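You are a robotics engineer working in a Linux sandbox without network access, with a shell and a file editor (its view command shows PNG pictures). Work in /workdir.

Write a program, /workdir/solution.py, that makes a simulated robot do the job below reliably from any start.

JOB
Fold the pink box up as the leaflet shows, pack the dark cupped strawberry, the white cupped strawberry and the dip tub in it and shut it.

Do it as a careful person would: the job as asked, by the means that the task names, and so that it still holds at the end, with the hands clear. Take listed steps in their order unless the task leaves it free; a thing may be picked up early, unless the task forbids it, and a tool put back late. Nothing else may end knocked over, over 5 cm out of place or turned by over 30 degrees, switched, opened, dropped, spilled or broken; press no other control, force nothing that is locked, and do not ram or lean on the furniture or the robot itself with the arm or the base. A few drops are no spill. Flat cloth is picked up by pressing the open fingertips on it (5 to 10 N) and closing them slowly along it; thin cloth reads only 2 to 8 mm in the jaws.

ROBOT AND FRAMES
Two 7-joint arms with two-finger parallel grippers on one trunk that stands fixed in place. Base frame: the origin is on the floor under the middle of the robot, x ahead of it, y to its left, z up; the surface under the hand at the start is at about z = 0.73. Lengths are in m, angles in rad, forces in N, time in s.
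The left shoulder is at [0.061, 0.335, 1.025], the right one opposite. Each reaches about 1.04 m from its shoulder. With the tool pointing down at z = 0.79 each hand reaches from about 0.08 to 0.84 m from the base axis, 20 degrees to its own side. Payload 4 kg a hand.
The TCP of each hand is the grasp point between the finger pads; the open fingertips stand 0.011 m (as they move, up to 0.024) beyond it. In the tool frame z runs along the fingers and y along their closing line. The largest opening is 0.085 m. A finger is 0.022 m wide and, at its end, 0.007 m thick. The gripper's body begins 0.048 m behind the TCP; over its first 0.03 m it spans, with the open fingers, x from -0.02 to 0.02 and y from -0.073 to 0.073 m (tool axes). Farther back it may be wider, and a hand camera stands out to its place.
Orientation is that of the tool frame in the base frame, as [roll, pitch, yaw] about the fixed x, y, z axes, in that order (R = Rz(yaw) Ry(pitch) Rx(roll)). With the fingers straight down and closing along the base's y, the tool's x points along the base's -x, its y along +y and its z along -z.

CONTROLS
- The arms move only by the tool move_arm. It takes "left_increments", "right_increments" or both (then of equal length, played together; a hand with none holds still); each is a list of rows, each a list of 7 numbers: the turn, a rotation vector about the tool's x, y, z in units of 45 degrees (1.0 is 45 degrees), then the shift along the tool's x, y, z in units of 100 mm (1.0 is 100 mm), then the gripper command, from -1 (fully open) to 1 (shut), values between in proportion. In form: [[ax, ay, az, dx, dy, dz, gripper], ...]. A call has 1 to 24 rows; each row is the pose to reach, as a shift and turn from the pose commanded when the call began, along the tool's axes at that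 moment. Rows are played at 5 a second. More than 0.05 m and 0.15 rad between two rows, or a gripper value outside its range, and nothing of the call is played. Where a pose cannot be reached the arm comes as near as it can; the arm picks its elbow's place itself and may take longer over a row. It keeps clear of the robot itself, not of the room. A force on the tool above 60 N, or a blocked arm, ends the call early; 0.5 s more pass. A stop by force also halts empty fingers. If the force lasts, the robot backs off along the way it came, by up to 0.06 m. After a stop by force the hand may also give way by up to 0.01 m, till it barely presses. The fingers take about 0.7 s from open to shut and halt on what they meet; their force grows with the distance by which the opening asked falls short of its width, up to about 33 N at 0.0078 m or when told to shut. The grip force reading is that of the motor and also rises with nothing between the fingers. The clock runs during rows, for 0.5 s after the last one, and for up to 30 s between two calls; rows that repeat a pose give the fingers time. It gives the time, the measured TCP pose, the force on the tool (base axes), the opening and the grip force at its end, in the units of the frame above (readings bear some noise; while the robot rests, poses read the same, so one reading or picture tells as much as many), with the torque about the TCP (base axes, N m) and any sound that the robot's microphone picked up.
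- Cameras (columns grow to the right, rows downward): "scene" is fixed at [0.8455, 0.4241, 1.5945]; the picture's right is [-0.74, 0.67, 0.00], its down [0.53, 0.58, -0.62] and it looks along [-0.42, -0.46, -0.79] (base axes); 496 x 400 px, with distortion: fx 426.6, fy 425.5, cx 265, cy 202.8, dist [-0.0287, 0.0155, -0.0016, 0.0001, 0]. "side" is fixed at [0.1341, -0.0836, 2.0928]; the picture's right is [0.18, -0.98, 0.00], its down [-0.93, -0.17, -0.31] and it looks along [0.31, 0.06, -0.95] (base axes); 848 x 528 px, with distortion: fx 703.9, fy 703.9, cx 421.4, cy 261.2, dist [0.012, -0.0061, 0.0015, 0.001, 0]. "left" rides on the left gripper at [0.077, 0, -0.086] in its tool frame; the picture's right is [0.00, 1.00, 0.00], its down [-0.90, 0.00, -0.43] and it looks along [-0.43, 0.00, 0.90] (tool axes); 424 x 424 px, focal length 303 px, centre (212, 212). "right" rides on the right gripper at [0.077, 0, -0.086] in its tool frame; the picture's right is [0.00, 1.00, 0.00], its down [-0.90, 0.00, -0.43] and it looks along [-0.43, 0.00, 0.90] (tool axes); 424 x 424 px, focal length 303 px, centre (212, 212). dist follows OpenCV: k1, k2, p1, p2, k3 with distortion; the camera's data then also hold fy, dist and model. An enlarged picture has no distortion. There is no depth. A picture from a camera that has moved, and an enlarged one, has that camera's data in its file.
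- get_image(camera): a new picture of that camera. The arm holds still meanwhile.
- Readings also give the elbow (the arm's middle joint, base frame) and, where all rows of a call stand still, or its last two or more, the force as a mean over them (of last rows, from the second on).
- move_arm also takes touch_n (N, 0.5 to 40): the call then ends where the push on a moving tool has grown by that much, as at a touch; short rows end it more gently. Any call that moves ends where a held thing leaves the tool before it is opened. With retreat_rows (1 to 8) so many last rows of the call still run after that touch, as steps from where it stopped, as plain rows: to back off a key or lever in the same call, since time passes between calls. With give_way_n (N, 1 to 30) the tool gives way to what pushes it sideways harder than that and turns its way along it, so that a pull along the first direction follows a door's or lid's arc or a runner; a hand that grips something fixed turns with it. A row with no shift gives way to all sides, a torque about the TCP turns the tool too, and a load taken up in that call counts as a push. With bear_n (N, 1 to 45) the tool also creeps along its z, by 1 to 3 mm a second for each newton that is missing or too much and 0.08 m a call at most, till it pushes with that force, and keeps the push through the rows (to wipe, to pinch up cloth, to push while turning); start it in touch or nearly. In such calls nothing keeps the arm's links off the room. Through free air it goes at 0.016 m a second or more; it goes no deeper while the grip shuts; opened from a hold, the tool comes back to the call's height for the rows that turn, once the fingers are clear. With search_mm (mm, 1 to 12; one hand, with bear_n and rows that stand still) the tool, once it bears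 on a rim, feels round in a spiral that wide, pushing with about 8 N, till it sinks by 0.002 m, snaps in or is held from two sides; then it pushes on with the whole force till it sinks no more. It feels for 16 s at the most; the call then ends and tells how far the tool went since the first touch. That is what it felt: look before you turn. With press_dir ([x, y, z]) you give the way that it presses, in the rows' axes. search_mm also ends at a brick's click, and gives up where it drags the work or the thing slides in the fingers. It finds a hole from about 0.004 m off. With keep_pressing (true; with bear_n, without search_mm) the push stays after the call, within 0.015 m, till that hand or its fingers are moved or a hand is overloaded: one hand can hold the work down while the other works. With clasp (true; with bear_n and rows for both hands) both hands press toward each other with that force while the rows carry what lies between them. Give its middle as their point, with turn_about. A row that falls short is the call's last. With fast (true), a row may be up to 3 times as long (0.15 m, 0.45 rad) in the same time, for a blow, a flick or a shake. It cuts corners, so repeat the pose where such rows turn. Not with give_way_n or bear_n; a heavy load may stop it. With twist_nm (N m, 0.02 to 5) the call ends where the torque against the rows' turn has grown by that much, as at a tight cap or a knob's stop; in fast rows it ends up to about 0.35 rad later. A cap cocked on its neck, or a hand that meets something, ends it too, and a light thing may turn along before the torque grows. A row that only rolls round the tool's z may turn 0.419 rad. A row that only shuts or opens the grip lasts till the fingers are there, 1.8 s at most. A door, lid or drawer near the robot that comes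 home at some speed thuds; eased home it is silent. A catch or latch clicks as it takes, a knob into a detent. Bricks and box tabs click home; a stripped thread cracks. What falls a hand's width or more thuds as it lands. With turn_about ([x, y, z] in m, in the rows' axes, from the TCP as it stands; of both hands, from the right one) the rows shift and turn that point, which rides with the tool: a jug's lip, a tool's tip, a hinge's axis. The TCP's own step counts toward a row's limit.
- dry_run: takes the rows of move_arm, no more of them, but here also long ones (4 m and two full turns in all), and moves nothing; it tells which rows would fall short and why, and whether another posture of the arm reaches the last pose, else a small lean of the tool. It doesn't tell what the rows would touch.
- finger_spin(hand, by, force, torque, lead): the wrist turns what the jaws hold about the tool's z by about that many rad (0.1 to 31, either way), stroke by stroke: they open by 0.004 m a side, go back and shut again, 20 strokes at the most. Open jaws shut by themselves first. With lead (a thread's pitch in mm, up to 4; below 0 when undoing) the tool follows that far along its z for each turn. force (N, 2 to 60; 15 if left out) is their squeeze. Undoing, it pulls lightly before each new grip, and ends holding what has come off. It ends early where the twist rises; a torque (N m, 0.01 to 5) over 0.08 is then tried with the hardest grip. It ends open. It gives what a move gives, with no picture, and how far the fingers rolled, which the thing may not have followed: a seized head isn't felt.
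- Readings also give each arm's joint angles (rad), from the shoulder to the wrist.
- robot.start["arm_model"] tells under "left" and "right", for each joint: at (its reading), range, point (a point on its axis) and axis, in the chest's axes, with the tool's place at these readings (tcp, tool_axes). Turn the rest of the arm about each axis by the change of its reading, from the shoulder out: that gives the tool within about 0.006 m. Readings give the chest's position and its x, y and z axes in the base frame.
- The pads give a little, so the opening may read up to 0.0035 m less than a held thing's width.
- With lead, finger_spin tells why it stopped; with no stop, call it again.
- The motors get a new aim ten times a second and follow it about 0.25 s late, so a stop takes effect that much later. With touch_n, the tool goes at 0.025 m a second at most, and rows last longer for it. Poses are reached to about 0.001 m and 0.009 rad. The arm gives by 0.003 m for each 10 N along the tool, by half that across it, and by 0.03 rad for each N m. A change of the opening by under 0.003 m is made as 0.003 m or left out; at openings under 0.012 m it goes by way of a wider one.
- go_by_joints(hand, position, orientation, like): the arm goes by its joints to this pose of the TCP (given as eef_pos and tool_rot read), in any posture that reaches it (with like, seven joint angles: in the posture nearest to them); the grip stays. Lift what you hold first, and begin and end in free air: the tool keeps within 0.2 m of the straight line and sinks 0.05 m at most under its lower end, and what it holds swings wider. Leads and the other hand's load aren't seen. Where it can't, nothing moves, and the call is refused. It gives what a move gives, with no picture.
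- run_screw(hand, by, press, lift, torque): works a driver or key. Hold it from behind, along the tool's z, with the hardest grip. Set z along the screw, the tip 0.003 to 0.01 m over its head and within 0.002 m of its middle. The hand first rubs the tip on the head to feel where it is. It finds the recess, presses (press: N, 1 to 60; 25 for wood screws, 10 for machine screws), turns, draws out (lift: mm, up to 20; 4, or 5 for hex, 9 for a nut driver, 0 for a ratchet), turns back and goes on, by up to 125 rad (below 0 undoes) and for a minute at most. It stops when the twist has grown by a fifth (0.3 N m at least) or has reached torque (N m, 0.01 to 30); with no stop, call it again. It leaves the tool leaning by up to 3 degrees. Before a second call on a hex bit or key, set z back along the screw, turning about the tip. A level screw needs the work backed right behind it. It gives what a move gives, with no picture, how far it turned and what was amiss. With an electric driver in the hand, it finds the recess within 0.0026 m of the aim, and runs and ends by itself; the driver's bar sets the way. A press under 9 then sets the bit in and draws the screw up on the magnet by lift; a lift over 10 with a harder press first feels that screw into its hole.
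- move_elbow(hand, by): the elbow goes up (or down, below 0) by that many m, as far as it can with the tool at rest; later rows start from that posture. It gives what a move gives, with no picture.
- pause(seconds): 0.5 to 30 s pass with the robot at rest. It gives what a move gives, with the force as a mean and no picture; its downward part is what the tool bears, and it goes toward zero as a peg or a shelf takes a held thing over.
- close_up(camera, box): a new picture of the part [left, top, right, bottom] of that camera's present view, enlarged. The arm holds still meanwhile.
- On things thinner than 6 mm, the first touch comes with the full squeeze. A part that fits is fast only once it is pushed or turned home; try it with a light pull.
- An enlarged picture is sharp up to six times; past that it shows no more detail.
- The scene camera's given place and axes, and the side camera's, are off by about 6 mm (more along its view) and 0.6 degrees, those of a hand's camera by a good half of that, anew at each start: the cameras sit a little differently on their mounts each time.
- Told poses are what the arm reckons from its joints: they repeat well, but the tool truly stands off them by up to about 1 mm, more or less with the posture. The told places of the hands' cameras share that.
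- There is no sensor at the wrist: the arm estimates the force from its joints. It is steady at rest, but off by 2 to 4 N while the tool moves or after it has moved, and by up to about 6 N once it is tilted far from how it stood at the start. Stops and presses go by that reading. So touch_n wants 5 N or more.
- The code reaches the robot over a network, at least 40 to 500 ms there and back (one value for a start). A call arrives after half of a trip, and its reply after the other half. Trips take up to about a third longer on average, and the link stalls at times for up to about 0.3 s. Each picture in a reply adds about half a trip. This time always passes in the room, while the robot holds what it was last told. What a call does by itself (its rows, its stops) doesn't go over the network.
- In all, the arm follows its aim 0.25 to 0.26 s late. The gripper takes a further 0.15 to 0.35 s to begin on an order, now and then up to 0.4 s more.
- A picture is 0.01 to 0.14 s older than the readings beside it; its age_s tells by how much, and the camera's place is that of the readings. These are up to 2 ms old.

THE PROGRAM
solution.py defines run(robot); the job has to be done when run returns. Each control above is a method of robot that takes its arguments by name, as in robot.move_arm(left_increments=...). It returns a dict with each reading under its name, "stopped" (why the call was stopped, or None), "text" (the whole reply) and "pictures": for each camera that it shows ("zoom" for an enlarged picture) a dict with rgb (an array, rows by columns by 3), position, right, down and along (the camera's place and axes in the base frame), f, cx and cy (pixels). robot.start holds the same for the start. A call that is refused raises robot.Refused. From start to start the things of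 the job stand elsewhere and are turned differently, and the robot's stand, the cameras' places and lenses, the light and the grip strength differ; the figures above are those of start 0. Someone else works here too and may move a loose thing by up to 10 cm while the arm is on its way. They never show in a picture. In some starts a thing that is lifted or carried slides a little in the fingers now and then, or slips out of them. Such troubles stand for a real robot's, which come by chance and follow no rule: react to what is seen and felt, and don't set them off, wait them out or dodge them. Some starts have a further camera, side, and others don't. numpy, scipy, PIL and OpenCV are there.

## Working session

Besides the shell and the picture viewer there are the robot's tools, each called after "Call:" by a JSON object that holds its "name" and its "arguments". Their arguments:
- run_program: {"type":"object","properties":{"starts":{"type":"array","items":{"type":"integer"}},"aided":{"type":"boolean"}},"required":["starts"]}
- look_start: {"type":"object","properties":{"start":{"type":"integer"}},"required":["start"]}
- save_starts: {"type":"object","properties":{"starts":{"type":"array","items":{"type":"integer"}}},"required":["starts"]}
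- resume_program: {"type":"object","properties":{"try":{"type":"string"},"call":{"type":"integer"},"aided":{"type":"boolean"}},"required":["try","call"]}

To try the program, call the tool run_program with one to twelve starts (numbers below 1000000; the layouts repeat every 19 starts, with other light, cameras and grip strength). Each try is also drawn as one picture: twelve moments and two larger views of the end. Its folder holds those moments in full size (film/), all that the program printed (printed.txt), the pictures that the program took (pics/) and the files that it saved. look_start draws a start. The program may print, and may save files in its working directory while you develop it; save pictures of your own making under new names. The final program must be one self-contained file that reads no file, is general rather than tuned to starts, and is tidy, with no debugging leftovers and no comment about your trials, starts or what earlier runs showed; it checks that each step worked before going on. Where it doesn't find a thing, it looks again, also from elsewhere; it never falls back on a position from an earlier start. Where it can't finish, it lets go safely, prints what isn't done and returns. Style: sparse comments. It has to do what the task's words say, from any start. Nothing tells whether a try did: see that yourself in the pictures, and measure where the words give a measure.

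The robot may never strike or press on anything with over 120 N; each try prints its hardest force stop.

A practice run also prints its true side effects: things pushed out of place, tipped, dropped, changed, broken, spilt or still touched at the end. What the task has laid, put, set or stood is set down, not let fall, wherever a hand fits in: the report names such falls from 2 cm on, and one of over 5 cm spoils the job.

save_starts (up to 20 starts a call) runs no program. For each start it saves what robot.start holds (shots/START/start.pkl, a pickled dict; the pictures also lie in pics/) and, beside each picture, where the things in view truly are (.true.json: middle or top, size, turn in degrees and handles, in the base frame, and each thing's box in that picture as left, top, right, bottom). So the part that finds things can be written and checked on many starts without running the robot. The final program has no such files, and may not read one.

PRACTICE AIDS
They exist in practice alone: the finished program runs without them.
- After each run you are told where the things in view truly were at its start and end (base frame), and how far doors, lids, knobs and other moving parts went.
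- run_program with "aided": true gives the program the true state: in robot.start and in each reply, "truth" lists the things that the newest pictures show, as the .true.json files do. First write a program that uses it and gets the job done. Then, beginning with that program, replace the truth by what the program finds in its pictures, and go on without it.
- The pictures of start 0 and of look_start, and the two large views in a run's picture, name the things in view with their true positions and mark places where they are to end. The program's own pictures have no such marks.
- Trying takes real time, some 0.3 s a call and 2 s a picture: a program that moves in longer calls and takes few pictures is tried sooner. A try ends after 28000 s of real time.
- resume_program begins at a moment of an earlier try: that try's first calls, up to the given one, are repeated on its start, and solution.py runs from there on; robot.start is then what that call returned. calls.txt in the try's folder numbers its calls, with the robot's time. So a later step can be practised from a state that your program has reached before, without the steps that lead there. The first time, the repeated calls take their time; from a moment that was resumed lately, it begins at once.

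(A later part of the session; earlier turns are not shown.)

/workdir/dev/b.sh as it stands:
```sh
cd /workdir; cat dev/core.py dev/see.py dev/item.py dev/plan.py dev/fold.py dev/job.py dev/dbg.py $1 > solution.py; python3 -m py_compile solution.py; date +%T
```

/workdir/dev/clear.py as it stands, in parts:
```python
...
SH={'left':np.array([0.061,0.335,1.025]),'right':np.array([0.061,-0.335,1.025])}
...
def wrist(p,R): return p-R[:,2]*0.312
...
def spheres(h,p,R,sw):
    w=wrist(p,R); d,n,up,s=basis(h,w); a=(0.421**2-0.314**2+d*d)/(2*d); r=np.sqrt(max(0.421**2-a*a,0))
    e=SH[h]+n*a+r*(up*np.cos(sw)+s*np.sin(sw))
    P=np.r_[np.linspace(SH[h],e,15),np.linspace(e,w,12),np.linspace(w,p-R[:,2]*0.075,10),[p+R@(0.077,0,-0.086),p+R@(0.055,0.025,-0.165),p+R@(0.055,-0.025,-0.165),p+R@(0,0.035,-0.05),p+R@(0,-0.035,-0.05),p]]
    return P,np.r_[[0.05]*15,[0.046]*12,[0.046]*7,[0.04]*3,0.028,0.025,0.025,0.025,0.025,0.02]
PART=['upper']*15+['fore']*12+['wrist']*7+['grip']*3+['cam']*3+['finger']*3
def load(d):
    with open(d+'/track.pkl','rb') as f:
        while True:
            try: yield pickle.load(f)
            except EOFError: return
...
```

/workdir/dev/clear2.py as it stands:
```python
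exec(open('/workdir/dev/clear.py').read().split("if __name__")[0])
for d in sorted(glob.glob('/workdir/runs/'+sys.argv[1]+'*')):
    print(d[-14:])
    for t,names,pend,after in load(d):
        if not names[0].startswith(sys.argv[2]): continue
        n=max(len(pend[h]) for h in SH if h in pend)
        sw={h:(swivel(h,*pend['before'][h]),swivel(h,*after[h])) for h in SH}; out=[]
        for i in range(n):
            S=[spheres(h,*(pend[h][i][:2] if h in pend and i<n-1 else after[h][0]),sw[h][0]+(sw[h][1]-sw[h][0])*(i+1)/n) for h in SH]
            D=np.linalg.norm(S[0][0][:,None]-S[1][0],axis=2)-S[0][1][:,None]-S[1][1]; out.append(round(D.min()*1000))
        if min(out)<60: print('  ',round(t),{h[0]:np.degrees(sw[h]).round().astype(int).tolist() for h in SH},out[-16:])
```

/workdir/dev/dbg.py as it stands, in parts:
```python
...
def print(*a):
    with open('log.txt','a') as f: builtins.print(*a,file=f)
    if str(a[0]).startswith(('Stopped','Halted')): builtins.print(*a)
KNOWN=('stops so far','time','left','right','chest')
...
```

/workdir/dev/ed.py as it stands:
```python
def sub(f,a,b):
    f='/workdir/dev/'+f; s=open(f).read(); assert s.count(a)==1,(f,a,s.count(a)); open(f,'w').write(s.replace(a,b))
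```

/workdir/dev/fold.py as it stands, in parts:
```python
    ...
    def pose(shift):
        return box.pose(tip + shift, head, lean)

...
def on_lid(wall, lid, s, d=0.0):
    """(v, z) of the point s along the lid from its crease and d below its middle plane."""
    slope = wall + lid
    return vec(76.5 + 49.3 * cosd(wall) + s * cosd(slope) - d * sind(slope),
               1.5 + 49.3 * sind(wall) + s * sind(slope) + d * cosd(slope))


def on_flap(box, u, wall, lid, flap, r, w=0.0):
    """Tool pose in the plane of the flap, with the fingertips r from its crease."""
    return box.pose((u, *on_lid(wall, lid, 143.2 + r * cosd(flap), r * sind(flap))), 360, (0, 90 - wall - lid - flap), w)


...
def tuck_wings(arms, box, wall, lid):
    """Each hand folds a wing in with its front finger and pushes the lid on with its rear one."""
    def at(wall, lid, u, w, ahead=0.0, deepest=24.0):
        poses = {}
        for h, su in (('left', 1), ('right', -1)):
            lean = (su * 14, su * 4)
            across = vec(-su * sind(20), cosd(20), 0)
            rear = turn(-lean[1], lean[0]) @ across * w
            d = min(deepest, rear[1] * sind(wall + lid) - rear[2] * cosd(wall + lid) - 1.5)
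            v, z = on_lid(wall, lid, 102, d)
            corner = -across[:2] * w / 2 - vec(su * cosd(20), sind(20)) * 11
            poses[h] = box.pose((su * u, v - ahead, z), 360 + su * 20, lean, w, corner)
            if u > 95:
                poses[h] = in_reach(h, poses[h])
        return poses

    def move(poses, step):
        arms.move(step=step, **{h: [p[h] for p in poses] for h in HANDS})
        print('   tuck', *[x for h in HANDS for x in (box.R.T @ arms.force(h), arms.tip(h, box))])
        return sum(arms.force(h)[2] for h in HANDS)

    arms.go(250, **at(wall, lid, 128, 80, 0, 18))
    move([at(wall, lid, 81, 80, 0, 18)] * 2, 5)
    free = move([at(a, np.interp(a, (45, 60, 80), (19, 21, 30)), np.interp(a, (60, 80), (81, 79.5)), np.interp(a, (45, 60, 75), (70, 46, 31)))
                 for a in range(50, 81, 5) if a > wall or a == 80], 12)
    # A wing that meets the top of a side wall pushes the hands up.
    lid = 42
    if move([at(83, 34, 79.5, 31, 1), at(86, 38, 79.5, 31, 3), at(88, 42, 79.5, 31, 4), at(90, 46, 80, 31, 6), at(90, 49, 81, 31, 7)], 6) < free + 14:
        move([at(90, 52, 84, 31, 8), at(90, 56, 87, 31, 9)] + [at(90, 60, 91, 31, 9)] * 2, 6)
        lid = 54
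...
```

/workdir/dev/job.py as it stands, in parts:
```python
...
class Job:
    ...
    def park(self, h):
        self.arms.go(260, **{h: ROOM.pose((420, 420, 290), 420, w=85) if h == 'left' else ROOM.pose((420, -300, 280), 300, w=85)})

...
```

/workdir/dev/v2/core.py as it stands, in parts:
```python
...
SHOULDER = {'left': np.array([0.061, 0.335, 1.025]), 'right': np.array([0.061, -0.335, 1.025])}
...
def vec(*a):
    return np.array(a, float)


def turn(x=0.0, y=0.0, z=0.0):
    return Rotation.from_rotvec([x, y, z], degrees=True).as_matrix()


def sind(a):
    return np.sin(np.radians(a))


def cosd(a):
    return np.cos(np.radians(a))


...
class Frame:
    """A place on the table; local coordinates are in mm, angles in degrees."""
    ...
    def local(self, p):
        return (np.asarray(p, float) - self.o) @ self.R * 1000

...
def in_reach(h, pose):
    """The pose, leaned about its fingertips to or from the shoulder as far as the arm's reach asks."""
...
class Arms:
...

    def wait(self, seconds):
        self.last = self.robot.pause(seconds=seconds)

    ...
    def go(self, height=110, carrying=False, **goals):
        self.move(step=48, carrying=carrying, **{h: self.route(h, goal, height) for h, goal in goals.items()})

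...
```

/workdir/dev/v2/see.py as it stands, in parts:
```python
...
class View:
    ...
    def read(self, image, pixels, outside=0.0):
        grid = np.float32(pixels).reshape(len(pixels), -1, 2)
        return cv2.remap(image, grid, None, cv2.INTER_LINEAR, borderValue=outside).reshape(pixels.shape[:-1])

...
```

```bash
cd /workdir && cat > dev/clear3.py <<'EOF'
import glob,pickle,sys
exec(open('/workdir/dev/clear.py').read().split("if __name__")[0])
src=''.join(open('/workdir/dev/'+f).read() for f in('core.py','see.py','item.py','plan.py','fold.py'))
exec(src)
boxes=[]
for d in sorted(glob.glob('/workdir/runs/07[45]_*')+glob.glob('/workdir/runs/084_*')):
    f=sorted(glob.glob(d+'/v0*.pkl'))[-4]; boxes.append(Frame(*pickle.load(open(f,'rb'))['box']))
def gap(L,Rr,sl,sr):
    S=[spheres('left',*L[:2],np.radians(sl)),spheres('right',*Rr[:2],np.radians(sr))]
    D=np.linalg.norm(S[0][0][:,None]-S[1][0],axis=2)-S[0][1][:,None]-S[1][1]; a,b=np.unravel_index(D.argmin(),D.shape)
    return D.min()*1000,PART[a]+'/'+PART[b]
def worst(L,Rr,sls,srs): return min(gap(L,Rr,a,b) for a in sls for b in srs)
def dist(h,p): return np.linalg.norm(wrist(*p[:2])-SH[h])
if __name__=='__main__':
  print([(round(b.x*1000),round(b.y*1000),round(b.yaw)) for b in boxes])
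  for name,u,at,lean,bent in (('now',60,(-30,-27),(-10,-25),(4,10,142)),('mirror',-50,(30,-27),(10,-25),(4,10,142)),('mirror flat',-50,(30,-27),(10,-25),(2,7,142)),('mirror40',-40,(35,-27),(10,-25),(2,7,142)),('now flat',60,(-30,-27),(-10,-25),(1,5,142))):
    r=[worst(on_flap(b,u,*bent,16),b.pose((*at,7),270,lean),(0,20,40,60),(-10,10,35)) for b in boxes]
    print(name,sorted(round(x[0]) for x in r),min(r)[1])
    print('   d start',np.round(sorted(dist('left',on_flap(b,u,41,14,0,65)) for b in boxes),2)[[0,1,-1]],'d bent',np.round(sorted(dist('left',on_flap(b,u,*bent,16)) for b in boxes),2)[[0,1,-1]],'d hold',np.round(sorted(dist('right',b.pose((*at,7),270,lean)) for b in boxes),2)[[0,1,-1]])
    r=[worst(on_flap(b,25,86,20,0,18),b.pose((*at,7),270,lean),(-20,0,20,40),(-20,10,35)) for b in boxes]; print('   raise',sorted(round(x[0]) for x in r)[:4],min(r)[1])
EOF
python3 dev/clear3.py
```

```text
[(511, 35, 9), (477, 69, -12), (379, -9, -12), (542, 95, 4), (456, -13, -11), (472, 73, -12), (413, 78, -6), (476, 95, 5), (468, 19, 0), (490, 28, 10), (432, 53, -3), (514, 106, -3), (538, 78, 5), (429, -68, -8), (439, -62, -2), (478, 106, 3), (509, 64, -12), (474, 123, 3), (446, 101, -1), (397, 33, -9), (477, 69, -11), (379, 12, -13), (470, 20, -1), (433, 53, -3), (512, 106, -2), (478, 105, 4)]
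now [-56, -54, -54, -53, -50, -48, -43, -43, -43, -43, -42, -38, -36, -36, -35, -34, -31, -27, -22, -19, -18, -18, -8, -6, -4, -1] fore/wrist
   d start [0.47 0.49 0.64] d bent [0.53 0.54 0.64] d hold [0.27 0.28 0.48]
   raise [-7, -1, 9, 10] fore/upper
mirror [28, 28, 28, 28, 28, 28, 28, 28, 28, 28, 28, 28, 28, 28, 28, 28, 28, 28, 28, 28, 28, 28, 28, 28, 28, 28] fore/wrist
   d start [0.37 0.39 0.55] d bent [0.44 0.46 0.57] d hold [0.4  0.4  0.64]
   raise [3, 7, 9, 14] fore/fore
mirror flat [37, 37, 37, 37, 37, 37, 37, 37, 37, 37, 37, 37, 37, 37, 37, 37, 37, 37, 37, 37, 37, 37, 37, 37, 37, 37] fore/wrist
   d start [0.37 0.39 0.55] d bent [0.43 0.44 0.55] d hold [0.4  0.4  0.64]
   raise [3, 7, 9, 14] fore/fore
mirror40 [33, 33, 33, 33, 33, 33, 33, 33, 33, 33, 33, 33, 33, 33, 33, 33, 33, 33, 33, 33, 33, 33, 33, 33, 33, 33] fore/wrist
   d start [0.38 0.4  0.56] d bent [0.44 0.45 0.56] d hold [0.4  0.4  0.64]
   raise [3, 7, 8, 15] fore/fore
now flat [-35, -35, -33, -32, -29, -27, -23, -23, -23, -22, -21, -16, -15, -14, -14, -12, -9, -3, 1, 4, 5, 6, 16, 18, 20, 23] fore/wrist
   d start [0.47 0.49 0.64] d bent [0.51 0.53 0.62] d hold [0.27 0.28 0.48]
   raise [-7, -1, 9, 10] fore/upper
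```

```bash
cd /workdir && cat > dev/clear4.py <<'EOF'
exec(open('/workdir/dev/clear3.py').read().split("if __name__=='__main__':\n  print")[0])
def at(box,wall,lid,u,w,ahead=0.,deepest=24.,leans=(14,14),lv=(4,4)):
    poses={}
    for h,su,l,m in (('left',1,leans[0],lv[0]),('right',-1,leans[1],lv[1])):
        lean=(su*l,su*m)
        across=vec(-su*sind(20),cosd(20),0)
        rear=turn(-lean[1],lean[0])@across*w
        d=min(deepest,rear[1]*sind(wall+lid)-rear[2]*cosd(wall+lid)-1.5)
        v,z=on_lid(wall,lid,102,d)
        corner=-across[:2]*w/2-vec(su*cosd(20),sind(20))*11
        poses[h]=box.pose((su*u,v-ahead,z),360+su*20,lean,w,corner)
        if u>95: poses[h]=in_reach(h,poses[h])
    return poses
def ev(name,*a,up=0,**k):
    r=[]
    for b in boxes:
        P=at(b,*a,**k)
        if up: P={h:in_reach(h,(p+(0,0,up/1000),R,w)) for h,(p,R,w) in P.items()}
        r.append(worst(P['left'],P['right'],(-30,0,15,30),(-25,0,20)))
    r.sort(); print(name,[round(x[0]) for x in r][::3],r[0][1],r[-1][1])
for leans in ((14,14),(14,8),(14,4),(14,0),(14,-4)):
    print(leans)
    ev('  up',41,14,128,80,0,18,leans=leans,up=60)
    ev('  128',41,14,128,80,0,18,leans=leans)
    ev('  81',41,14,81,80,0,18,leans=leans)
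    ev('  60',60,21,81,46,leans=leans)
    ev('  90',90,49,81,31,7,leans=leans)
    ev('  out',90,54,130,44,9,12,leans=leans)
b=boxes[0]; print(b.local(at(b,41,14,128,80,0,18)['right'][0]), on_lid(41,14,143), on_lid(41,14,143,40))
EOF
python3 dev/clear4.py
```

```text
(14, 14)
  up [-89, -84, -82, -82, -79, -77, -66, -54, -14] upper/wrist upper/wrist
  128 [-94, -87, -84, -83, -81, -75, -65, -49, -8] upper/fore upper/fore
  81 [-69, -62, -57, -55, -49, -48, -44, -34, -7] upper/fore upper/fore
  60 [-74, -66, -51, -42, -38, -35, -30, -17, 16] upper/fore upper/fore
  90 [-23, -12, 15, 21, 24, 31, 35, 45, 76] upper/fore upper/fore
  out [-11, 1, 21, 35, 43, 49, 53, 77, 112] upper/fore upper/fore
(14, 8)
  up [-89, -84, -83, -81, -80, -79, -70, -62, -29] upper/fore upper/fore
  128 [-90, -89, -84, -79, -75, -74, -70, -54, -18] upper/fore upper/fore
  81 [-54, -48, -46, -41, -40, -38, -33, -26, -5] upper/fore upper/fore
  60 [-69, -55, -43, -35, -34, -30, -26, -14, 10] upper/fore upper/fore
  90 [-28, -15, 10, 13, 17, 23, 26, 34, 61] upper/fore fore/fore
  out [-21, -10, 8, 20, 27, 34, 37, 59, 91] upper/fore upper/fore
(14, 4)
  up [-94, -87, -86, -86, -82, -80, -72, -67, -36] upper/fore upper/fore
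  128 [-82, -81, -76, -76, -74, -69, -65, -54, -21] upper/fore upper/fore
  81 [-42, -38, -37, -32, -27, -26, -23, -19, -4] upper/fore upper/fore
  60 [-67, -51, -38, -34, -28, -23, -19, -17, 2] fore/fore fore/fore
  90 [-30, -16, 6, 10, 14, 17, 19, 24, 51] fore/fore fore/fore
  out [-25, -17, 2, 12, 19, 24, 28, 48, 79] upper/fore upper/fore
(14, 0)
  up [-88, -83, -81, -79, -76, -75, -73, -65, -37] upper/fore upper/fore
  128 [-83, -78, -70, -65, -62, -60, -57, -45, -20] upper/fore upper/fore
  81 [-46, -32, -27, -24, -22, -21, -14, -13, -7] fore/fore fore/fore
  60 [-73, -50, -42, -26, -22, -21, -18, -16, -4] fore/fore fore/fore
  90 [-34, -22, 1, 5, 7, 10, 11, 17, 41] fore/fore fore/fore
  out [-29, -23, -1, 8, 12, 17, 22, 38, 70] upper/fore upper/fore
(14, -4)
  up [-87, -81, -72, -71, -70, -68, -63, -54, -35] upper/fore upper/fore
  128 [-78, -69, -62, -56, -52, -49, -48, -40, -15] upper/fore upper/fore
  81 [-49, -37, -31, -24, -19, -15, -10, -9, -6] fore/fore upper/fore
  60 [-75, -53, -46, -29, -27, -25, -22, -20, -8] fore/fore fore/fore
  90 [-36, -28, -5, -3, 0, 3, 5, 10, 32] fore/fore fore/fore
  out [-30, -27, -2, 5, 8, 15, 21, 32, 64] upper/fore fore/fore
[-128.12978136  197.82460606  143.49361456] [195.7286127  150.98245246] [162.96253093 173.92550992]
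```

```bash
cd /workdir && cat > dev/x.py <<'EOF'

def run(robot):
    job=Job(robot); arms=job.arms
    def sw(h):
        w=arms.wrist(arms.pose(h)); n=w-SHOULDER[h]; n/=np.linalg.norm(n); up=vec(0,0,1)-n*n[2]; up/=np.linalg.norm(up); e=np.array(arms.last[h+'_elbow'])-SHOULDER[h]
        return round(np.degrees(np.arctan2(e@np.cross(n,up),e@up)))
    def say(t): builtins.print(t,arms.last['time'],sw('left'),sw('right'),arms.last['left_elbow'],np.round(arms.last['left_joint angles'],2).tolist(),[l for l in arms.last['text'].split('\n') if not l.startswith(KNOWN)])
    box=Frame(0.477,0.069,-12); job.box=box
    job.park('right'); say('park')
    arms.go(230,left=box.pose((0,300,290),450,w=85)); say('behind')
    for by in (-0.03,0.1,-0.04,-0.04,0.1):
        arms.last=robot.move_elbow(hand='left',by=by); say(f'elbow {by}')
    arms.go(230,left=box.pose((0,130,290),300,w=85)); say('turned')
    arms.go(230,left=box.pose((128,190,220),380,(14,4),w=85)); say('tuck')
    for by in (-0.03,0.1,-0.04,-0.04,0.1):
        arms.last=robot.move_elbow(hand='left',by=by); say(f'elbow {by}')
    arms.go(230,left=box.pose((0,300,290),480,w=85)); say('behind')
    arms.go(230,left=box.pose((128,190,220),380,(14,4),w=85)); say('tuck')
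    for by in (-0.03,-0.03):
        arms.last=robot.move_elbow(hand='left',by=by); say(f'elbow {by}')
EOF
sh dev/b.sh dev/x.py
```

```text
08:52:39
```

Call:
{"name": "run_program", "arguments": {"starts": [9508], "aided": true}}

```text
start 9508: the program ran to its end; ended at 60 s after 20 calls; force stops 0; side effects: none; picture: runs/085_start9508/film.png
truly, at the start (base frame, m): pink box middle [0.468, 0.02, 0.731], turned -1.0 degrees; dark cupped strawberry middle [0.559, -0.22, 0.752], turned 45.0 degrees; pink box inside top [0.468, 0.022, 0.733], turned -1.0 degrees; white cupped strawberry middle [0.509, -0.269, 0.752], turned 45.0 degrees; dip tub middle [0.461, -0.319, 0.749], turned -45.0 degrees; order tray middle [0.51, -0.27, 0.735], turned -45.0 degrees; pink box left side middle [0.352, 0.021, 0.731], turned to -0.0 degrees (shut 90.0, open 0.0); pink box left back ear middle [0.353, 0.122, 0.731], turned to 0.0 degrees (shut 90.0, open 0.0); pink box left front ear middle [0.351, -0.081, 0.731], turned to -0.0 degrees (shut 90.0, open 0.0); pink box inner wall middle [0.466, -0.136, 0.731], turned to 0.0 degrees (shut 90.0, open 0.0); pink box back wall middle [0.469, 0.121, 0.731], turned to -0.0 degrees (shut 90.0, open 0.0); pink box front wall middle [0.467, -0.081, 0.731], turned to -0.0 degrees (shut 90.0, open 0.0); pink box wall top middle [0.467, -0.109, 0.731], turned to -0.0 degrees (shut 90.0, open 0.0); pink box left lid wing middle [0.364, 0.222, 0.731], turned to 0.0 degrees (shut 90.0, open 0.0); pink box lid middle [0.47, 0.217, 0.731], turned to 0.0 degrees (shut 90.0, open 0.0); pink box right side middle [0.584, 0.019, 0.731], turned to 0.0 degrees (shut 90.0, open 0.0)
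truly, at the end (base frame, m): pink box middle [0.468, 0.02, 0.731], turned -1.0 degrees; dark cupped strawberry middle [0.559, -0.22, 0.752], turned 45.0 degrees; pink box inside top [0.468, 0.022, 0.733], turned -1.0 degrees; white cupped strawberry middle [0.509, -0.269, 0.752], turned 45.0 degrees; dip tub middle [0.461, -0.319, 0.749], turned -45.0 degrees; pink box right lid wing middle [0.575, 0.219, 0.731], turned to 0.0 degrees (shut 90.0, open 0.0); pink box right back ear middle [0.585, 0.12, 0.731], turned to 0.0 degrees (shut 90.0, open 0.0); pink box lid middle [0.47, 0.217, 0.731], turned to 0.0 degrees (shut 90.0, open 0.0); pink box lid flap middle [0.471, 0.309, 0.731], turned to 0.0 degrees (shut 90.0, open 0.0); order tray middle [0.51, -0.27, 0.735], turned -45.0 degrees; box leaflet middle [0.828, 0.023, 0.863], turned -108.0 degrees; pink box back wall middle [0.469, 0.121, 0.731], turned to -0.0 degrees (shut 90.0, open 0.0); pink box right side middle [0.584, 0.019, 0.731], turned to 0.0 degrees (shut 90.0, open 0.0); pink box inner wall middle [0.466, -0.136, 0.731], turned to 0.0 degrees (shut 90.0, open 0.0); pink box wall top middle [0.467, -0.109, 0.731], turned to -0.0 degrees (shut 90.0, open 0.0); pink box left lid wing middle [0.364, 0.222, 0.731], turned to 0.0 degrees (shut 90.0, open 0.0)
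truly, parts that move: pink box left side turns from 90 (shut) to 0 (open) degrees: -0 at the start, -0 to -0 on the way, -0 at the end; pink box left back ear turns from 90 (shut) to 0 (open) degrees: 0 at the start, 0 to 0 on the way, 0 at the end; pink box left front ear turns from 90 (shut) to 0 (open) degrees: -0 at the start, -0 to -0 on the way, -0 at the end; pink box inner wall turns from 90 (shut) to 0 (open) degrees: 0 at the start, 0 to 0 on the way, 0 at the end; pink box back wall turns from 90 (shut) to 0 (open) degrees: -0 at the start, -0 to -0 on the way, -0 at the end; pink box front wall turns from 90 (shut) to 0 (open) degrees: -0 at the start, -0 to -0 on the way, -0 at the end; pink box wall top turns from 90 (shut) to 0 (open) degrees: -0 at the start, -0 to -0 on the way, -0 at the end; pink box left lid wing turns from 90 (shut) to 0 (open) degrees: 0 at the start, 0 to 0 on the way, 0 at the end
park 8.1 -2 3 [0.158, 0.2558, 1.4268] [0.69, 0.3, -0.08, 1.47, 0.02, 1.38, 2.37] []
behind 16.9 28 3 [0.254, 0.239, 1.3872] [0.48, 0.52, 0.91, 1.39, -0.41, 1.43, -0.93] []
elbow -0.03 18.6 42 3 [0.2742, 0.195, 1.3608] [0.6, 0.63, 1.22, 1.39, -0.59, 1.51, -0.78] []
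elbow 0.1 21.1 13 3 [0.2389, 0.2961, 1.4041] [0.22, 0.44, 0.46, 1.38, -0.2, 1.37, -1.12] []
elbow -0.04 23.6 40 3 [0.27, 0.202, 1.3659] [0.58, 0.61, 1.17, 1.39, -0.56, 1.5, -0.8] []
elbow -0.04 25.2 56 3 [0.299, 0.16, 1.3272] [0.65, 0.76, 1.46, 1.4, -0.75, 1.62, -0.64] []
elbow 0.1 28.0 17 3 [0.2419, 0.2808, 1.4008] [0.3, 0.46, 0.59, 1.38, -0.25, 1.38, -1.07] []
turned 33.0 -2 3 [0.215, 0.2951, 1.4139] [0.26, 0.39, -0.05, 1.42, 0.02, 1.33, 0.95] []
tuck 36.5 10 3 [0.404, 0.2639, 1.257] [0.2, 0.98, 0.24, 0.59, -0.24, 1.82, -0.22] []
elbow -0.03 38.8 46 3 [0.4051, 0.2059, 1.2309] [0.37, 1.04, 0.91, 0.61, -0.76, 1.92, -0.03] []
elbow 0.1 40.9 20 3 [0.403, 0.246, 1.2541] [0.26, 0.99, 0.44, 0.6, -0.39, 1.84, -0.16] []
elbow -0.04 43.2 53 3 [0.407, 0.1959, 1.2211] [0.39, 1.07, 1.06, 0.61, -0.87, 1.95, 0.01] []
elbow -0.04 45.0 72 3 [0.415, 0.1791, 1.193] [0.43, 1.14, 1.38, 0.61, -1.14, 2.05, 0.07] []
elbow 0.1 48.0 16 3 [0.4029, 0.254, 1.256] [0.23, 0.98, 0.35, 0.59, -0.32, 1.83, -0.18] []
behind 51.9 24 3 [0.249, 0.2518, 1.3919] [0.42, 0.5, 0.81, 1.38, -0.35, 1.41, -1.5] []
tuck 55.7 13 3 [0.4029, 0.259, 1.258] [0.22, 0.98, 0.29, 0.6, -0.28, 1.82, -0.2] []
elbow -0.03 57.9 46 3 [0.405, 0.2049, 1.2311] [0.37, 1.05, 0.93, 0.61, -0.77, 1.92, -0.03] []
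elbow -0.03 59.6 66 3 [0.4119, 0.1833, 1.2032] [0.42, 1.12, 1.27, 0.62, -1.04, 2.01, 0.04] []
```

```bash
cd /workdir && cat > dev/clear5.py <<'EOF'
exec(open('/workdir/dev/clear4.py').read().split("for leans in")[0])
def ev(name,sl,sr,*a,up=0,**k):
    r=[]
    for b in boxes:
        P=at(b,*a,**k)
        if up: P={h:in_reach(h,(p+(0,0,up/1000),R,w)) for h,(p,R,w) in P.items()}
        r.append(gap(P['left'],P['right'],sl,sr))
    r.sort(); return f"{name} {[round(x[0]) for x in r][:14:4]} {r[0][1]}"
for leans,lv in (((14,14),(4,4)),((14,6),(4,4)),((14,14),(4,10))):
  print(leans,lv)
  for sl in (0,-30,-50,-70):
    for sr in (-20,0,20,40):
        k=dict(leans=leans,lv=lv)
        print(sl,sr,ev('up',sl,sr,41,14,128,80,0,18,up=60,**k),ev('128',sl,sr,41,14,128,80,0,18,**k),ev('81',sl,sr,41,14,81,80,0,18,**k),ev('60',sl,sr,60,21,81,46,**k))
EOF
python3 dev/clear5.py
```

```text
(14, 14) (4, 4)
0 -20 up [-75, -53, -43, -27] upper/wrist 128 [-81, -62, -39, -24] upper/fore 81 [-33, -14, -3, 6] upper/fore 60 [-26, -2, 23, 31] upper/fore
0 0 up [-75, -53, -43, -27] upper/wrist 128 [-81, -62, -39, -24] upper/fore 81 [-33, -14, -3, 6] upper/fore 60 [-26, -2, 23, 31] upper/fore
0 20 up [-75, -53, -43, -27] upper/wrist 128 [-81, -62, -39, -24] upper/fore 81 [-33, -14, -3, 6] upper/fore 60 [-26, -2, 23, 31] upper/fore
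0 40 up [-75, -53, -43, -27] upper/wrist 128 [-81, -62, -39, -24] upper/fore 81 [-33, -14, -3, 6] upper/fore 60 [-26, -2, 23, 31] upper/fore
-30 -20 up [-39, -15, 11, 21] upper/wrist 128 [-43, -14, 13, 26] upper/wrist 81 [-1, 25, 43, 56] upper/fore 60 [24, 54, 83, 86] upper/fore
-30 0 up [-39, -15, 11, 21] upper/wrist 128 [-43, -14, 13, 26] upper/wrist 81 [-1, 25, 43, 56] upper/fore 60 [24, 54, 83, 86] upper/fore
-30 20 up [-39, -15, 11, 21] upper/wrist 128 [-43, -14, 13, 26] upper/wrist 81 [-1, 25, 43, 56] upper/fore 60 [24, 54, 83, 86] upper/fore
-30 40 up [-39, -15, 11, 21] upper/wrist 128 [-43, -14, 13, 26] upper/wrist 81 [-1, 25, 43, 56] upper/fore 60 [24, 54, 83, 86] upper/fore
-50 -20 up [-19, 3, 35, 42] upper/wrist 128 [-22, 7, 36, 48] upper/wrist 81 [24, 52, 71, 72] upper/fore 60 [52, 83, 86, 86] upper/wrist
-50 0 up [-19, 3, 35, 42] upper/wrist 128 [-22, 7, 36, 48] upper/wrist 81 [24, 52, 71, 72] upper/fore 60 [52, 83, 86, 86] upper/wrist
-50 20 up [-19, 3, 35, 42] upper/wrist 128 [-22, 7, 36, 48] upper/wrist 81 [24, 52, 71, 72] upper/fore 60 [52, 83, 86, 86] upper/wrist
-50 40 up [-19, 3, 35, 42] upper/wrist 128 [-22, 7, 36, 48] upper/wrist 81 [24, 52, 71, 72] upper/fore 60 [52, 83, 86, 86] upper/wrist
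-70 -20 up [-7, 15, 46, 52] upper/wrist 128 [-11, 19, 48, 60] upper/wrist 81 [44, 71, 72, 72] upper/wrist 60 [67, 86, 86, 86] upper/wrist
-70 0 up [-7, 15, 46, 52] upper/wrist 128 [-11, 19, 48, 60] upper/wrist 81 [44, 71, 72, 72] upper/wrist 60 [67, 86, 86, 86] upper/wrist
-70 20 up [-7, 15, 46, 52] upper/wrist 128 [-11, 19, 48, 60] upper/wrist 81 [44, 71, 72, 72] upper/wrist 60 [67, 86, 86, 86] upper/wrist
-70 40 up [-7, 15, 46, 52] upper/wrist 128 [-11, 19, 48, 60] upper/wrist 81 [44, 71, 72, 72] upper/wrist 60 [67, 86, 86, 86] upper/wrist
(14, 6) (4, 4)
0 -20 up [-70, -50, -36, -27] upper/wrist 128 [-71, -46, -28, -20] upper/fore 81 [-26, 4, 19, 22] fore/fore 60 [-22, 7, 29, 39] fore/fore
0 0 up [-70, -50, -36, -27] upper/wrist 128 [-71, -46, -28, -20] upper/fore 81 [-26, 4, 19, 22] fore/fore 60 [-22, 7, 29, 39] fore/fore
0 20 up [-70, -50, -36, -27] upper/wrist 128 [-71, -46, -28, -20] upper/fore 81 [-26, 4, 19, 22] fore/fore 60 [-22, 7, 29, 39] fore/fore
0 40 up [-70, -50, -36, -27] upper/wrist 128 [-71, -46, -28, -20] upper/fore 81 [-26, 4, 19, 22] fore/fore 60 [-22, 7, 29, 39] fore/fore
-30 -20 up [-23, 3, 24, 31] upper/wrist 128 [-29, 3, 25, 34] upper/wrist 81 [6, 39, 56, 56] fore/fore 60 [26, 59, 69, 69] fore/fore
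-30 0 up [-23, 3, 24, 31] upper/wrist 128 [-29, 3, 25, 34] upper/wrist 81 [6, 39, 56, 56] fore/fore 60 [26, 59, 69, 69] fore/fore
-30 20 up [-23, 3, 24, 31] upper/wrist 128 [-29, 3, 25, 34] upper/wrist 81 [6, 39, 56, 56] fore/fore 60 [26, 59, 69, 69] fore/fore
-30 40 up [-23, 3, 24, 31] upper/wrist 128 [-29, 3, 25, 34] upper/wrist 81 [6, 39, 56, 56] fore/fore 60 [26, 59, 69, 69] fore/fore
-50 -20 up [-2, 23, 46, 54] upper/wrist 128 [-8, 26, 51, 59] upper/wrist 81 [30, 56, 56, 56] fore/fore 60 [54, 69, 69, 69] fore/wrist
-50 0 up [-2, 23, 46, 54] upper/wrist 128 [-8, 26, 51, 59] upper/wrist 81 [30, 56, 56, 56] fore/fore 60 [54, 69, 69, 69] fore/wrist
-50 20 up [-2, 23, 46, 54] upper/wrist 128 [-8, 26, 51, 59] upper/wrist 81 [30, 56, 56, 56] fore/fore 60 [54, 69, 69, 69] fore/wrist
-50 40 up [-2, 23, 46, 54] upper/wrist 128 [-8, 26, 51, 59] upper/wrist 81 [30, 56, 56, 56] fore/fore 60 [54, 69, 69, 69] fore/wrist
-70 -20 up [11, 31, 58, 64] upper/wrist 128 [4, 38, 63, 71] upper/wrist 81 [47, 56, 56, 56] fore/wrist 60 [69, 69, 69, 69] fore/wrist
-70 0 up [11, 31, 58, 64] upper/wrist 128 [4, 38, 63, 71] upper/wrist 81 [47, 56, 56, 56] fore/wrist 60 [69, 69, 69, 69] fore/wrist
-70 20 up [11, 31, 58, 64] upper/wrist 128 [4, 38, 63, 71] upper/wrist 81 [47, 56, 56, 56] fore/wrist 60 [69, 69, 69, 69] fore/wrist
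-70 40 up [11, 31, 58, 64] upper/wrist 128 [4, 38, 63, 71] upper/wrist 81 [47, 56, 56, 56] fore/wrist 60 [69, 69, 69, 69] fore/wrist
(14, 14) (4, 10)
0 -20 up [-51, -34, -12, 4] upper/wrist 128 [-48, -28, -6, 10] upper/wrist 81 [-17, 5, 20, 32] upper/fore 60 [6, 30, 55, 63] upper/fore
0 0 up [-51, -34, -12, 4] upper/wrist 128 [-48, -28, -6, 10] upper/wrist 81 [-17, 5, 20, 32] upper/fore 60 [6, 30, 55, 63] upper/fore
0 20 up [-51, -34, -12, 4] upper/wrist 128 [-48, -28, -6, 10] upper/wrist 81 [-17, 5, 20, 32] upper/fore 60 [6, 30, 55, 63] upper/fore
0 40 up [-51, -34, -12, 4] upper/wrist 128 [-48, -28, -6, 10] upper/wrist 81 [-17, 5, 20, 32] upper/fore 60 [6, 30, 55, 63] upper/fore
-30 -20 up [-14, 3, 37, 47] upper/wrist 128 [-12, 15, 43, 56] upper/wrist 81 [29, 55, 74, 75] upper/fore 60 [58, 88, 89, 89] upper/fore
-30 0 up [-14, 3, 37, 47] upper/wrist 128 [-12, 15, 43, 56] upper/wrist 81 [29, 55, 74, 75] upper/fore 60 [58, 88, 89, 89] upper/fore
-30 20 up [-14, 3, 37, 47] upper/wrist 128 [-12, 15, 43, 56] upper/wrist 81 [29, 55, 74, 75] upper/fore 60 [58, 88, 89, 89] upper/fore
-30 40 up [-14, 3, 37, 47] upper/wrist 128 [-12, 15, 43, 56] upper/wrist 81 [29, 55, 74, 75] upper/fore 60 [58, 88, 89, 89] upper/fore
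-50 -20 up [3, 21, 56, 64] upper/wrist 128 [3, 33, 61, 75] upper/wrist 81 [55, 75, 75, 75] upper/wrist 60 [81, 89, 89, 89] upper/wrist
-50 0 up [3, 21, 56, 64] upper/wrist 128 [3, 33, 61, 75] upper/wrist 81 [55, 75, 75, 75] upper/wrist 60 [81, 89, 89, 89] upper/wrist
-50 20 up [3, 21, 56, 64] upper/wrist 128 [3, 33, 61, 75] upper/wrist 81 [55, 75, 75, 75] upper/wrist 60 [81, 89, 89, 89] upper/wrist
-50 40 up [3, 21, 56, 64] upper/wrist 128 [3, 33, 61, 75] upper/wrist 81 [55, 75, 75, 75] upper/wrist 60 [81, 89, 89, 89] upper/wrist
-70 -20 up [13, 29, 65, 72] upper/wrist 128 [13, 44, 70, 84] upper/wrist 81 [69, 75, 75, 75] upper/wrist 60 [89, 89, 89, 89] grip/cam
-70 0 up [13, 29, 65, 72] upper/wrist 128 [13, 44, 70, 84] upper/wrist 81 [69, 75, 75, 75] upper/wrist 60 [89, 89, 89, 89] grip/cam
-70 20 up [13, 29, 65, 72] upper/wrist 128 [13, 44, 70, 84] upper/wrist 81 [69, 75, 75, 75] upper/wrist 60 [89, 89, 89, 89] grip/cam
-70 40 up [13, 29, 65, 72] upper/wrist 128 [13, 44, 70, 84] upper/wrist 81 [69, 75, 75, 75] upper/wrist 60 [89, 89, 89, 89] grip/cam
```

```bash
cd /workdir && python3 - <<'EOF'
import sys; sys.path.insert(0,'dev')
from ed import sub
sub('core.py','''    def wait(self, seconds):''','''    def swing(self, h, like):
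        """Brings the arm into the posture nearest to these joint angles; the hand comes back to where it is."""
        p, R, _ = self.aim[h]
        with suppress(self.robot.Refused):
            self.last = self.robot.go_by_joints(hand=h, position=p.tolist(), like=like,
                                                orientation=Rotation.from_matrix(R).as_euler('xyz').tolist())

    def wait(self, seconds):''')
sub('fold.py','''            lean = (su * 14, su * 4)
''','''            lean = (14, 4) if su > 0 else (np.interp(u, (100, 128), (-14, -6)), np.interp(u, (100, 128), (-4, -8)))
''')
sub('fold.py','arms.go(250, **at(wall, lid, 128, 80, 0, 18))','arms.go(215, **at(wall, lid, 128, 80, 0, 18))')
EOF
cat > dev/x.py <<'EOF'

def run(robot):
    job=Job(robot); arms=job.arms
    def sw(h):
        w=arms.wrist(arms.pose(h)); n=w-SHOULDER[h]; n/=np.linalg.norm(n); up=vec(0,0,1)-n*n[2]; up/=np.linalg.norm(up); e=np.array(arms.last[h+'_elbow'])-SHOULDER[h]
        return round(np.degrees(np.arctan2(e@np.cross(n,up),e@up)))
    def say(t): builtins.print(t,arms.last['time'],sw('left'),sw('right'),(arms.pose('left')[0]-arms.aim['left'][0])*1000,Rotation.from_matrix(arms.pose('left')[1].T@arms.aim['left'][1]).as_rotvec()*1000,np.round(arms.last['left_joint angles'],2).tolist(),[l for l in arms.last['text'].split('\n') if not l.startswith(KNOWN)])
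    job.park('right'); say('park')
    for box in (Frame(0.379,-0.009,-12),Frame(0.477,0.069,-12),Frame(0.542,0.095,4),Frame(0.413,0.078,-6)):
        arms.go(230,left=box.pose((0,300,290),450,w=85)); say('behind')
        arms.go(250,right=box.pose((-130,-60,250),340))
        arms.swing('left',[-0.8,0.65,-1.3,1.4,0.6,1.5,-2.0]); say('swung')
        up=Frame(box.x,box.y,box.yaw); up.o=up.o+(0,0,0.005)
        tuck_wings(arms,up,41,14); say('tucked')
        arms.go(250,left=box.pose((130,200,250),380)); say('away')
        arms.go(250,right=box.pose((0,-90,210),270))
EOF
sh dev/b.sh dev/x.py
```

```text
08:56:16
```

Call:
{"name": "run_program", "arguments": {"starts": [9508], "aided": true}}

```text
start 9508: the program ran to its end; ended at 150 s after 47 calls; force stops 0; side effects: none; picture: runs/086_start9508/film.png
truly, at the start (base frame, m): pink box middle [0.468, 0.02, 0.731], turned -1.0 degrees; dark cupped strawberry middle [0.559, -0.22, 0.752], turned 45.0 degrees; pink box inside top [0.468, 0.022, 0.733], turned -1.0 degrees; white cupped strawberry middle [0.509, -0.269, 0.752], turned 45.0 degrees; dip tub middle [0.461, -0.319, 0.749], turned -45.0 degrees; order tray middle [0.51, -0.27, 0.735], turned -45.0 degrees; pink box left side middle [0.352, 0.021, 0.731], turned to -0.0 degrees (shut 90.0, open 0.0); pink box left back ear middle [0.353, 0.122, 0.731], turned to 0.0 degrees (shut 90.0, open 0.0); pink box left front ear middle [0.351, -0.081, 0.731], turned to -0.0 degrees (shut 90.0, open 0.0); pink box inner wall middle [0.466, -0.136, 0.731], turned to 0.0 degrees (shut 90.0, open 0.0); pink box back wall middle [0.469, 0.121, 0.731], turned to -0.0 degrees (shut 90.0, open 0.0); pink box front wall middle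 [0.467, -0.081, 0.731], turned to -0.0 degrees (shut 90.0, open 0.0); pink box wall top middle [0.467, -0.109, 0.731], turned to -0.0 degrees (shut 90.0, open 0.0); pink box left lid wing middle [0.364, 0.222, 0.731], turned to 0.0 degrees (shut 90.0, open 0.0); pink box lid middle [0.47, 0.217, 0.731], turned to 0.0 degrees (shut 90.0, open 0.0); pink box right side middle [0.584, 0.019, 0.731], turned to 0.0 degrees (shut 90.0, open 0.0)
truly, at the end (base frame, m): pink box middle [0.468, 0.02, 0.731], turned -1.0 degrees; dark cupped strawberry middle [0.559, -0.22, 0.752], turned 45.0 degrees; pink box inside top [0.468, 0.022, 0.733], turned -1.0 degrees; white cupped strawberry middle [0.509, -0.269, 0.752], turned 45.0 degrees; dip tub middle [0.461, -0.319, 0.749], turned -45.0 degrees; pink box left side middle [0.352, 0.021, 0.731], turned to -0.0 degrees (shut 90.0, open 0.0); pink box left front ear middle [0.351, -0.081, 0.731], turned to -0.0 degrees (shut 90.0, open 0.0); pink box front wall middle [0.467, -0.081, 0.731], turned to -0.0 degrees (shut 90.0, open 0.0); pink box wall top middle [0.467, -0.109, 0.731], turned to -0.0 degrees (shut 90.0, open 0.0); pink box inner wall middle [0.466, -0.136, 0.731], turned to 0.0 degrees (shut 90.0, open 0.0); pink box left back ear middle [0.353, 0.122, 0.731], turned to 0.0 degrees (shut 90.0, open 0.0); pink box back wall middle [0.469, 0.121, 0.731], turned to -0.0 degrees (shut 90.0, open 0.0); pink box right lid wing middle [0.575, 0.219, 0.731], turned to 0.0 degrees (shut 90.0, open 0.0); pink box lid flap middle [0.471, 0.309, 0.731], turned to 0.0 degrees (shut 90.0, open 0.0); pink box lid middle [0.47, 0.217, 0.731], turned to 0.0 degrees (shut 90.0, open 0.0); pink box right side middle [0.584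, 0.019, 0.731], turned to 0.0 degrees (shut 90.0, open 0.0)
truly, parts that move: pink box left side turns from 90 (shut) to 0 (open) degrees: -0 at the start, -0 to -0 on the way, -0 at the end; pink box left back ear turns from 90 (shut) to 0 (open) degrees: 0 at the start, 0 to 0 on the way, 0 at the end; pink box left front ear turns from 90 (shut) to 0 (open) degrees: -0 at the start, -0 to -0 on the way, -0 at the end; pink box inner wall turns from 90 (shut) to 0 (open) degrees: 0 at the start, 0 to 0 on the way, 0 at the end; pink box back wall turns from 90 (shut) to 0 (open) degrees: -0 at the start, -0 to -0 on the way, -0 at the end; pink box front wall turns from 90 (shut) to 0 (open) degrees: -0 at the start, -0 to -0 on the way, -0 at the end; pink box wall top turns from 90 (shut) to 0 (open) degrees: -0 at the start, -0 to -0 on the way, -0 at the end; pink box left lid wing turns from 90 (shut) to 0 (open) degrees: 0 at the start, 0 to 0 on the way, 0 at the end
park 8.1 -2 3 [0. 0. 0.] [0. 0. 0.] [0.69, 0.3, -0.08, 1.47, 0.02, 1.38, 2.37] []
behind 16.9 12 3 [0.3 0.6 0. ] [-0.6  2.  -1.4] [0.72, 0.24, 0.76, 1.7, -0.17, 1.27, -1.28] []
swung 26.0 -35 9 [-0.5 -0.4 -0.3] [-3.6 -3.  -1.4] [-0.75, 0.49, -1.3, 1.65, 0.48, 1.38, -1.99] []
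tucked 45.0 -65 13 [-0.6 -0.1 -0. ] [-1.5 -2.5 -0.9] [0.23, 1.23, -1.21, 0.93, 0.86, 1.61, -1.22] []
away 47.8 -59 13 [-0.2 -0.   0.5] [-3.6 -0.  -1.6] [-0.24, 0.88, -1.36, 1.26, 0.86, 1.61, -1.09] []
behind 54.5 -44 7 [-0.5 -0.1  0.2] [ 1.6 -2.  -3.4] [-0.68, 0.69, -1.18, 1.34, 0.63, 1.51, -1.8] []
swung 58.8 -44 19 [-0.4 -0.4  0.1] [ 1.6 -2.  -3.4] [-0.68, 0.69, -1.18, 1.34, 0.63, 1.51, -1.8] []
tucked 77.9 -63 18 [-0.7  0.2 -0.5] [-4.5 -0.5 -0.9] [0.2, 1.29, -1.13, 0.59, 0.88, 1.76, -0.88] []
away 80.7 -61 18 [ 0.2 -0.   0.4] [-3.6 -0.  -1.6] [-0.23, 0.98, -1.25, 0.9, 0.92, 1.72, -0.75] []
behind 87.8 -39 11 [ 0.1 -0.2  0.1] [ 3.6 -2.  -3.6] [-0.76, 0.62, -1.12, 1.4, 0.56, 1.46, -1.97] []
swung 92.5 -40 24 [ 0.1 -0.3  0. ] [ 1.6  0.  -3.6] [-0.77, 0.63, -1.14, 1.4, 0.57, 1.47, -1.99] []
tucked 111.0 -63 24 [ 0.1  0.1 -0.5] [ 1.5  2.5 -0.6] [0.06, 1.29, -1.13, 0.56, 0.87, 1.66, -0.99] []
away 113.8 -59 24 [-0.8  0.   0.4] [-1.6  0.   0.1] [-0.33, 0.97, -1.2, 0.87, 0.89, 1.71, -0.89] []
behind 120.3 -34 16 [-0.6  0.   0.4] [ 1.6 -3.  -0.1] [-0.98, 0.48, -1.28, 1.65, 0.48, 1.37, -1.84] []
swung 124.6 -31 19 [-0.1 -0.3 -0.2] [ 1.6 -3.  -2.1] [-0.95, 0.45, -1.22, 1.65, 0.43, 1.35, -1.79] []
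tucked 143.5 -59 18 [-0.6  0.3 -0.4] [-3.9 -0.4  1.3] [0.02, 1.17, -1.13, 1.06, 0.78, 1.54, -1.16] []
away 146.3 -54 18 [-0.6  0.5  0.4] [-0.6  5.  -2.3] [-0.46, 0.83, -1.28, 1.29, 0.78, 1.56, -0.96] []
```

```bash
cd /workdir && python3 dev/clear2.py 086 tuck_wings; python3 dev/clear.py 086 80; grep -E ">>|trim" runs/086*/log.txt
```

```text
/086_start9508
   62 {'l': [-44, -63], 'r': [19, 27]} [245, 209, 176, 150, 118, 69, 53, 36, 15, 23, 29, 30]
   65 {'l': [-63, -63], 'r': [27, 24]} [33, 36, 38, 40, 43, 45, 47, 49, 51, 52, 53]
   70 {'l': [-63, -63], 'r': [24, 17]} [59, 62, 65, 68, 71, 75, 78, 81, 85, 87, 88, 88, 89, 90, 89, 89]
   128 {'l': [-31, -59], 'r': [19, 27]} [245, 209, 176, 150, 120, 82, 74, 67, 57, 60, 61, 63]
086_start9508 tuck_wings 15 upper/wrist t62 r9/12
```

```bash
cd /workdir && grep -nE "set |Halted|item|packed|>>" runs/084_start9515/log.txt | cut -c1-170; grep -h " set " runs/084*/log.txt runs/075*/log.txt | cut -c1-80 | awk '{print $0}' | head -30
```

```text
40:   >> 324.1 heard: click, click
58:520 v34 item dark cupped strawberry err [1.1 0.1] 3 step 1.0
60:   >> 536.0 stopped in row 1 (right hand): the force on the tool changed by as much as was asked; the commanded pose now l
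61:   set [526.8 123.4  10.8] 40.800000000000004 [1.6 0.8 0.3]
63:543 v36 packed [array([51.1, 15. ])]
66:555 v39 item white cupped strawberry err [2.  0.1] 2 step 2.0
68:   set [427.2 116.2   9. ] 41.300000000000004 [2.3 0.6 1.8]
70:577 v41 packed [array([51., 14.]), array([-48. ,  14.1])]
75:592 v46 item dip tub err [ 1.2 -0.7] 84 step 0.0
76:   >> 599.4 stopped in row 5 (right hand): the held thing left the tool; the commanded pose is now the measured one
77:   set [ 438.6 -188.    61.7] 41.6 [ 2.1  0.8 -1.2]
78:Halted: stopped in row 5 (right hand): the held thing left the tool; the commanded pose is now the measured one
80:610 v47 packed [array([51.1, 15. ]), array([-48.,  14.])]
83:620 v50 item dip tub err [-0.  0.] 49 step 0.0
85:   set [478.9  90.6  13.1] 47.6 [0.9 1.2 1.2]
87:642 v52 packed [array([51. , 13.9]), array([-48.,  14.]), array([  1., -14.])]
90:   >> 659.7 stopped in row 4 (right hand): the held thing left the tool; the commanded pose is now the measured one
92:   >> 663.7 stopped in row 5 (left hand): the held thing left the tool; the commanded pose is now the measured one
   set [528.2  73.    9.4] 41.6 [-1.3  0.4  3.7]
   set [429.8  92.5   9.2] 41.6 [-0.3  0.5  2.1]
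   set [474.3  57.5  13.6] 47.5 [-2.   0.3  3. ]
   set [432.6  15.1  10.3] 40.4 [0.2 0.3 1.4]
   set [334.2  37.2   9.2] 40.4 [1.4 0.9 3.3]
   set [376.9   0.1  13.4] 47.6 [-0.2  0.9  3.3]
   set [521.6  32.5   9.7] 41.6 [ 2.1 -2.2  2.9]
   set [420.2  34.7   9.5] 41.300000000000004 [ 1.9 -0.3  1.3]
   set [470.1   7.3  12.8] 47.300000000000004 [0.9 1.1 1.3]
   set [485.   64.6   9.2] 40.5 [-1.2 -0.2  3.2]
   set [384.8  69.1   9.5] 40.5 [0.6 0.2 1.5]
   set [433.5  41.1  13.1] 47.5 [-0.9 -1.4  2.9]
   set [561.9 118.3   9.7] 41.2 [-2.1 -0.9  1.1]
   set [461.6 121.8   9.7] 41.2 [-1.3  1.5 -1.6]
   set [510.6  92.1  13.5] 47.1 [-0.7  0.9  1.1]
   set [526.8 123.4  10.8] 40.800000000000004 [1.6 0.8 0.3]
   set [427.2 116.2   9. ] 41.300000000000004 [2.3 0.6 1.8]
   set [ 438.6 -188.    61.7] 41.6 [ 2.1  0.8 -1.2]
   set [478.9  90.6  13.1] 47.6 [0.9 1.2 1.2]
   set [0.5 0.2 9.2] 41.6 [0.2 0.4 3.1]
   set [0.7 0.1 9.5] 40.9 [ 1.4 -1.4  2.6]
   set [ 0.2 -0.2 13.6] 47.300000000000004 [ 0.7 -3.9  4.4]
   set [-0.   0.4  9.1] 41.5 [ 0.2 -0.5  1.8]
   set [-0.3 -0.2  9.4] 41.5 [ 0.9 -0.2  0.9]
   set [-0.3  0.  13.6] 48.0 [ 0.4 -0.4  1. ]
   set [0.6 0.4 9.8] 40.5 [ 0.7 -0.3  2.3]
   set [1.1 0.3 9.2] 40.5 [0.6 0.4 2.2]
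   set [ 0.8  0.5 13. ] 47.5 [-0.7 -0.1  4.4]
   set [ 0.  -0.   9.5] 41.2 [-1.5 -1.4  0. ]
   set [-0.4  0.2  9.6] 41.2 [-0.6 -0.4 -0.6]
```

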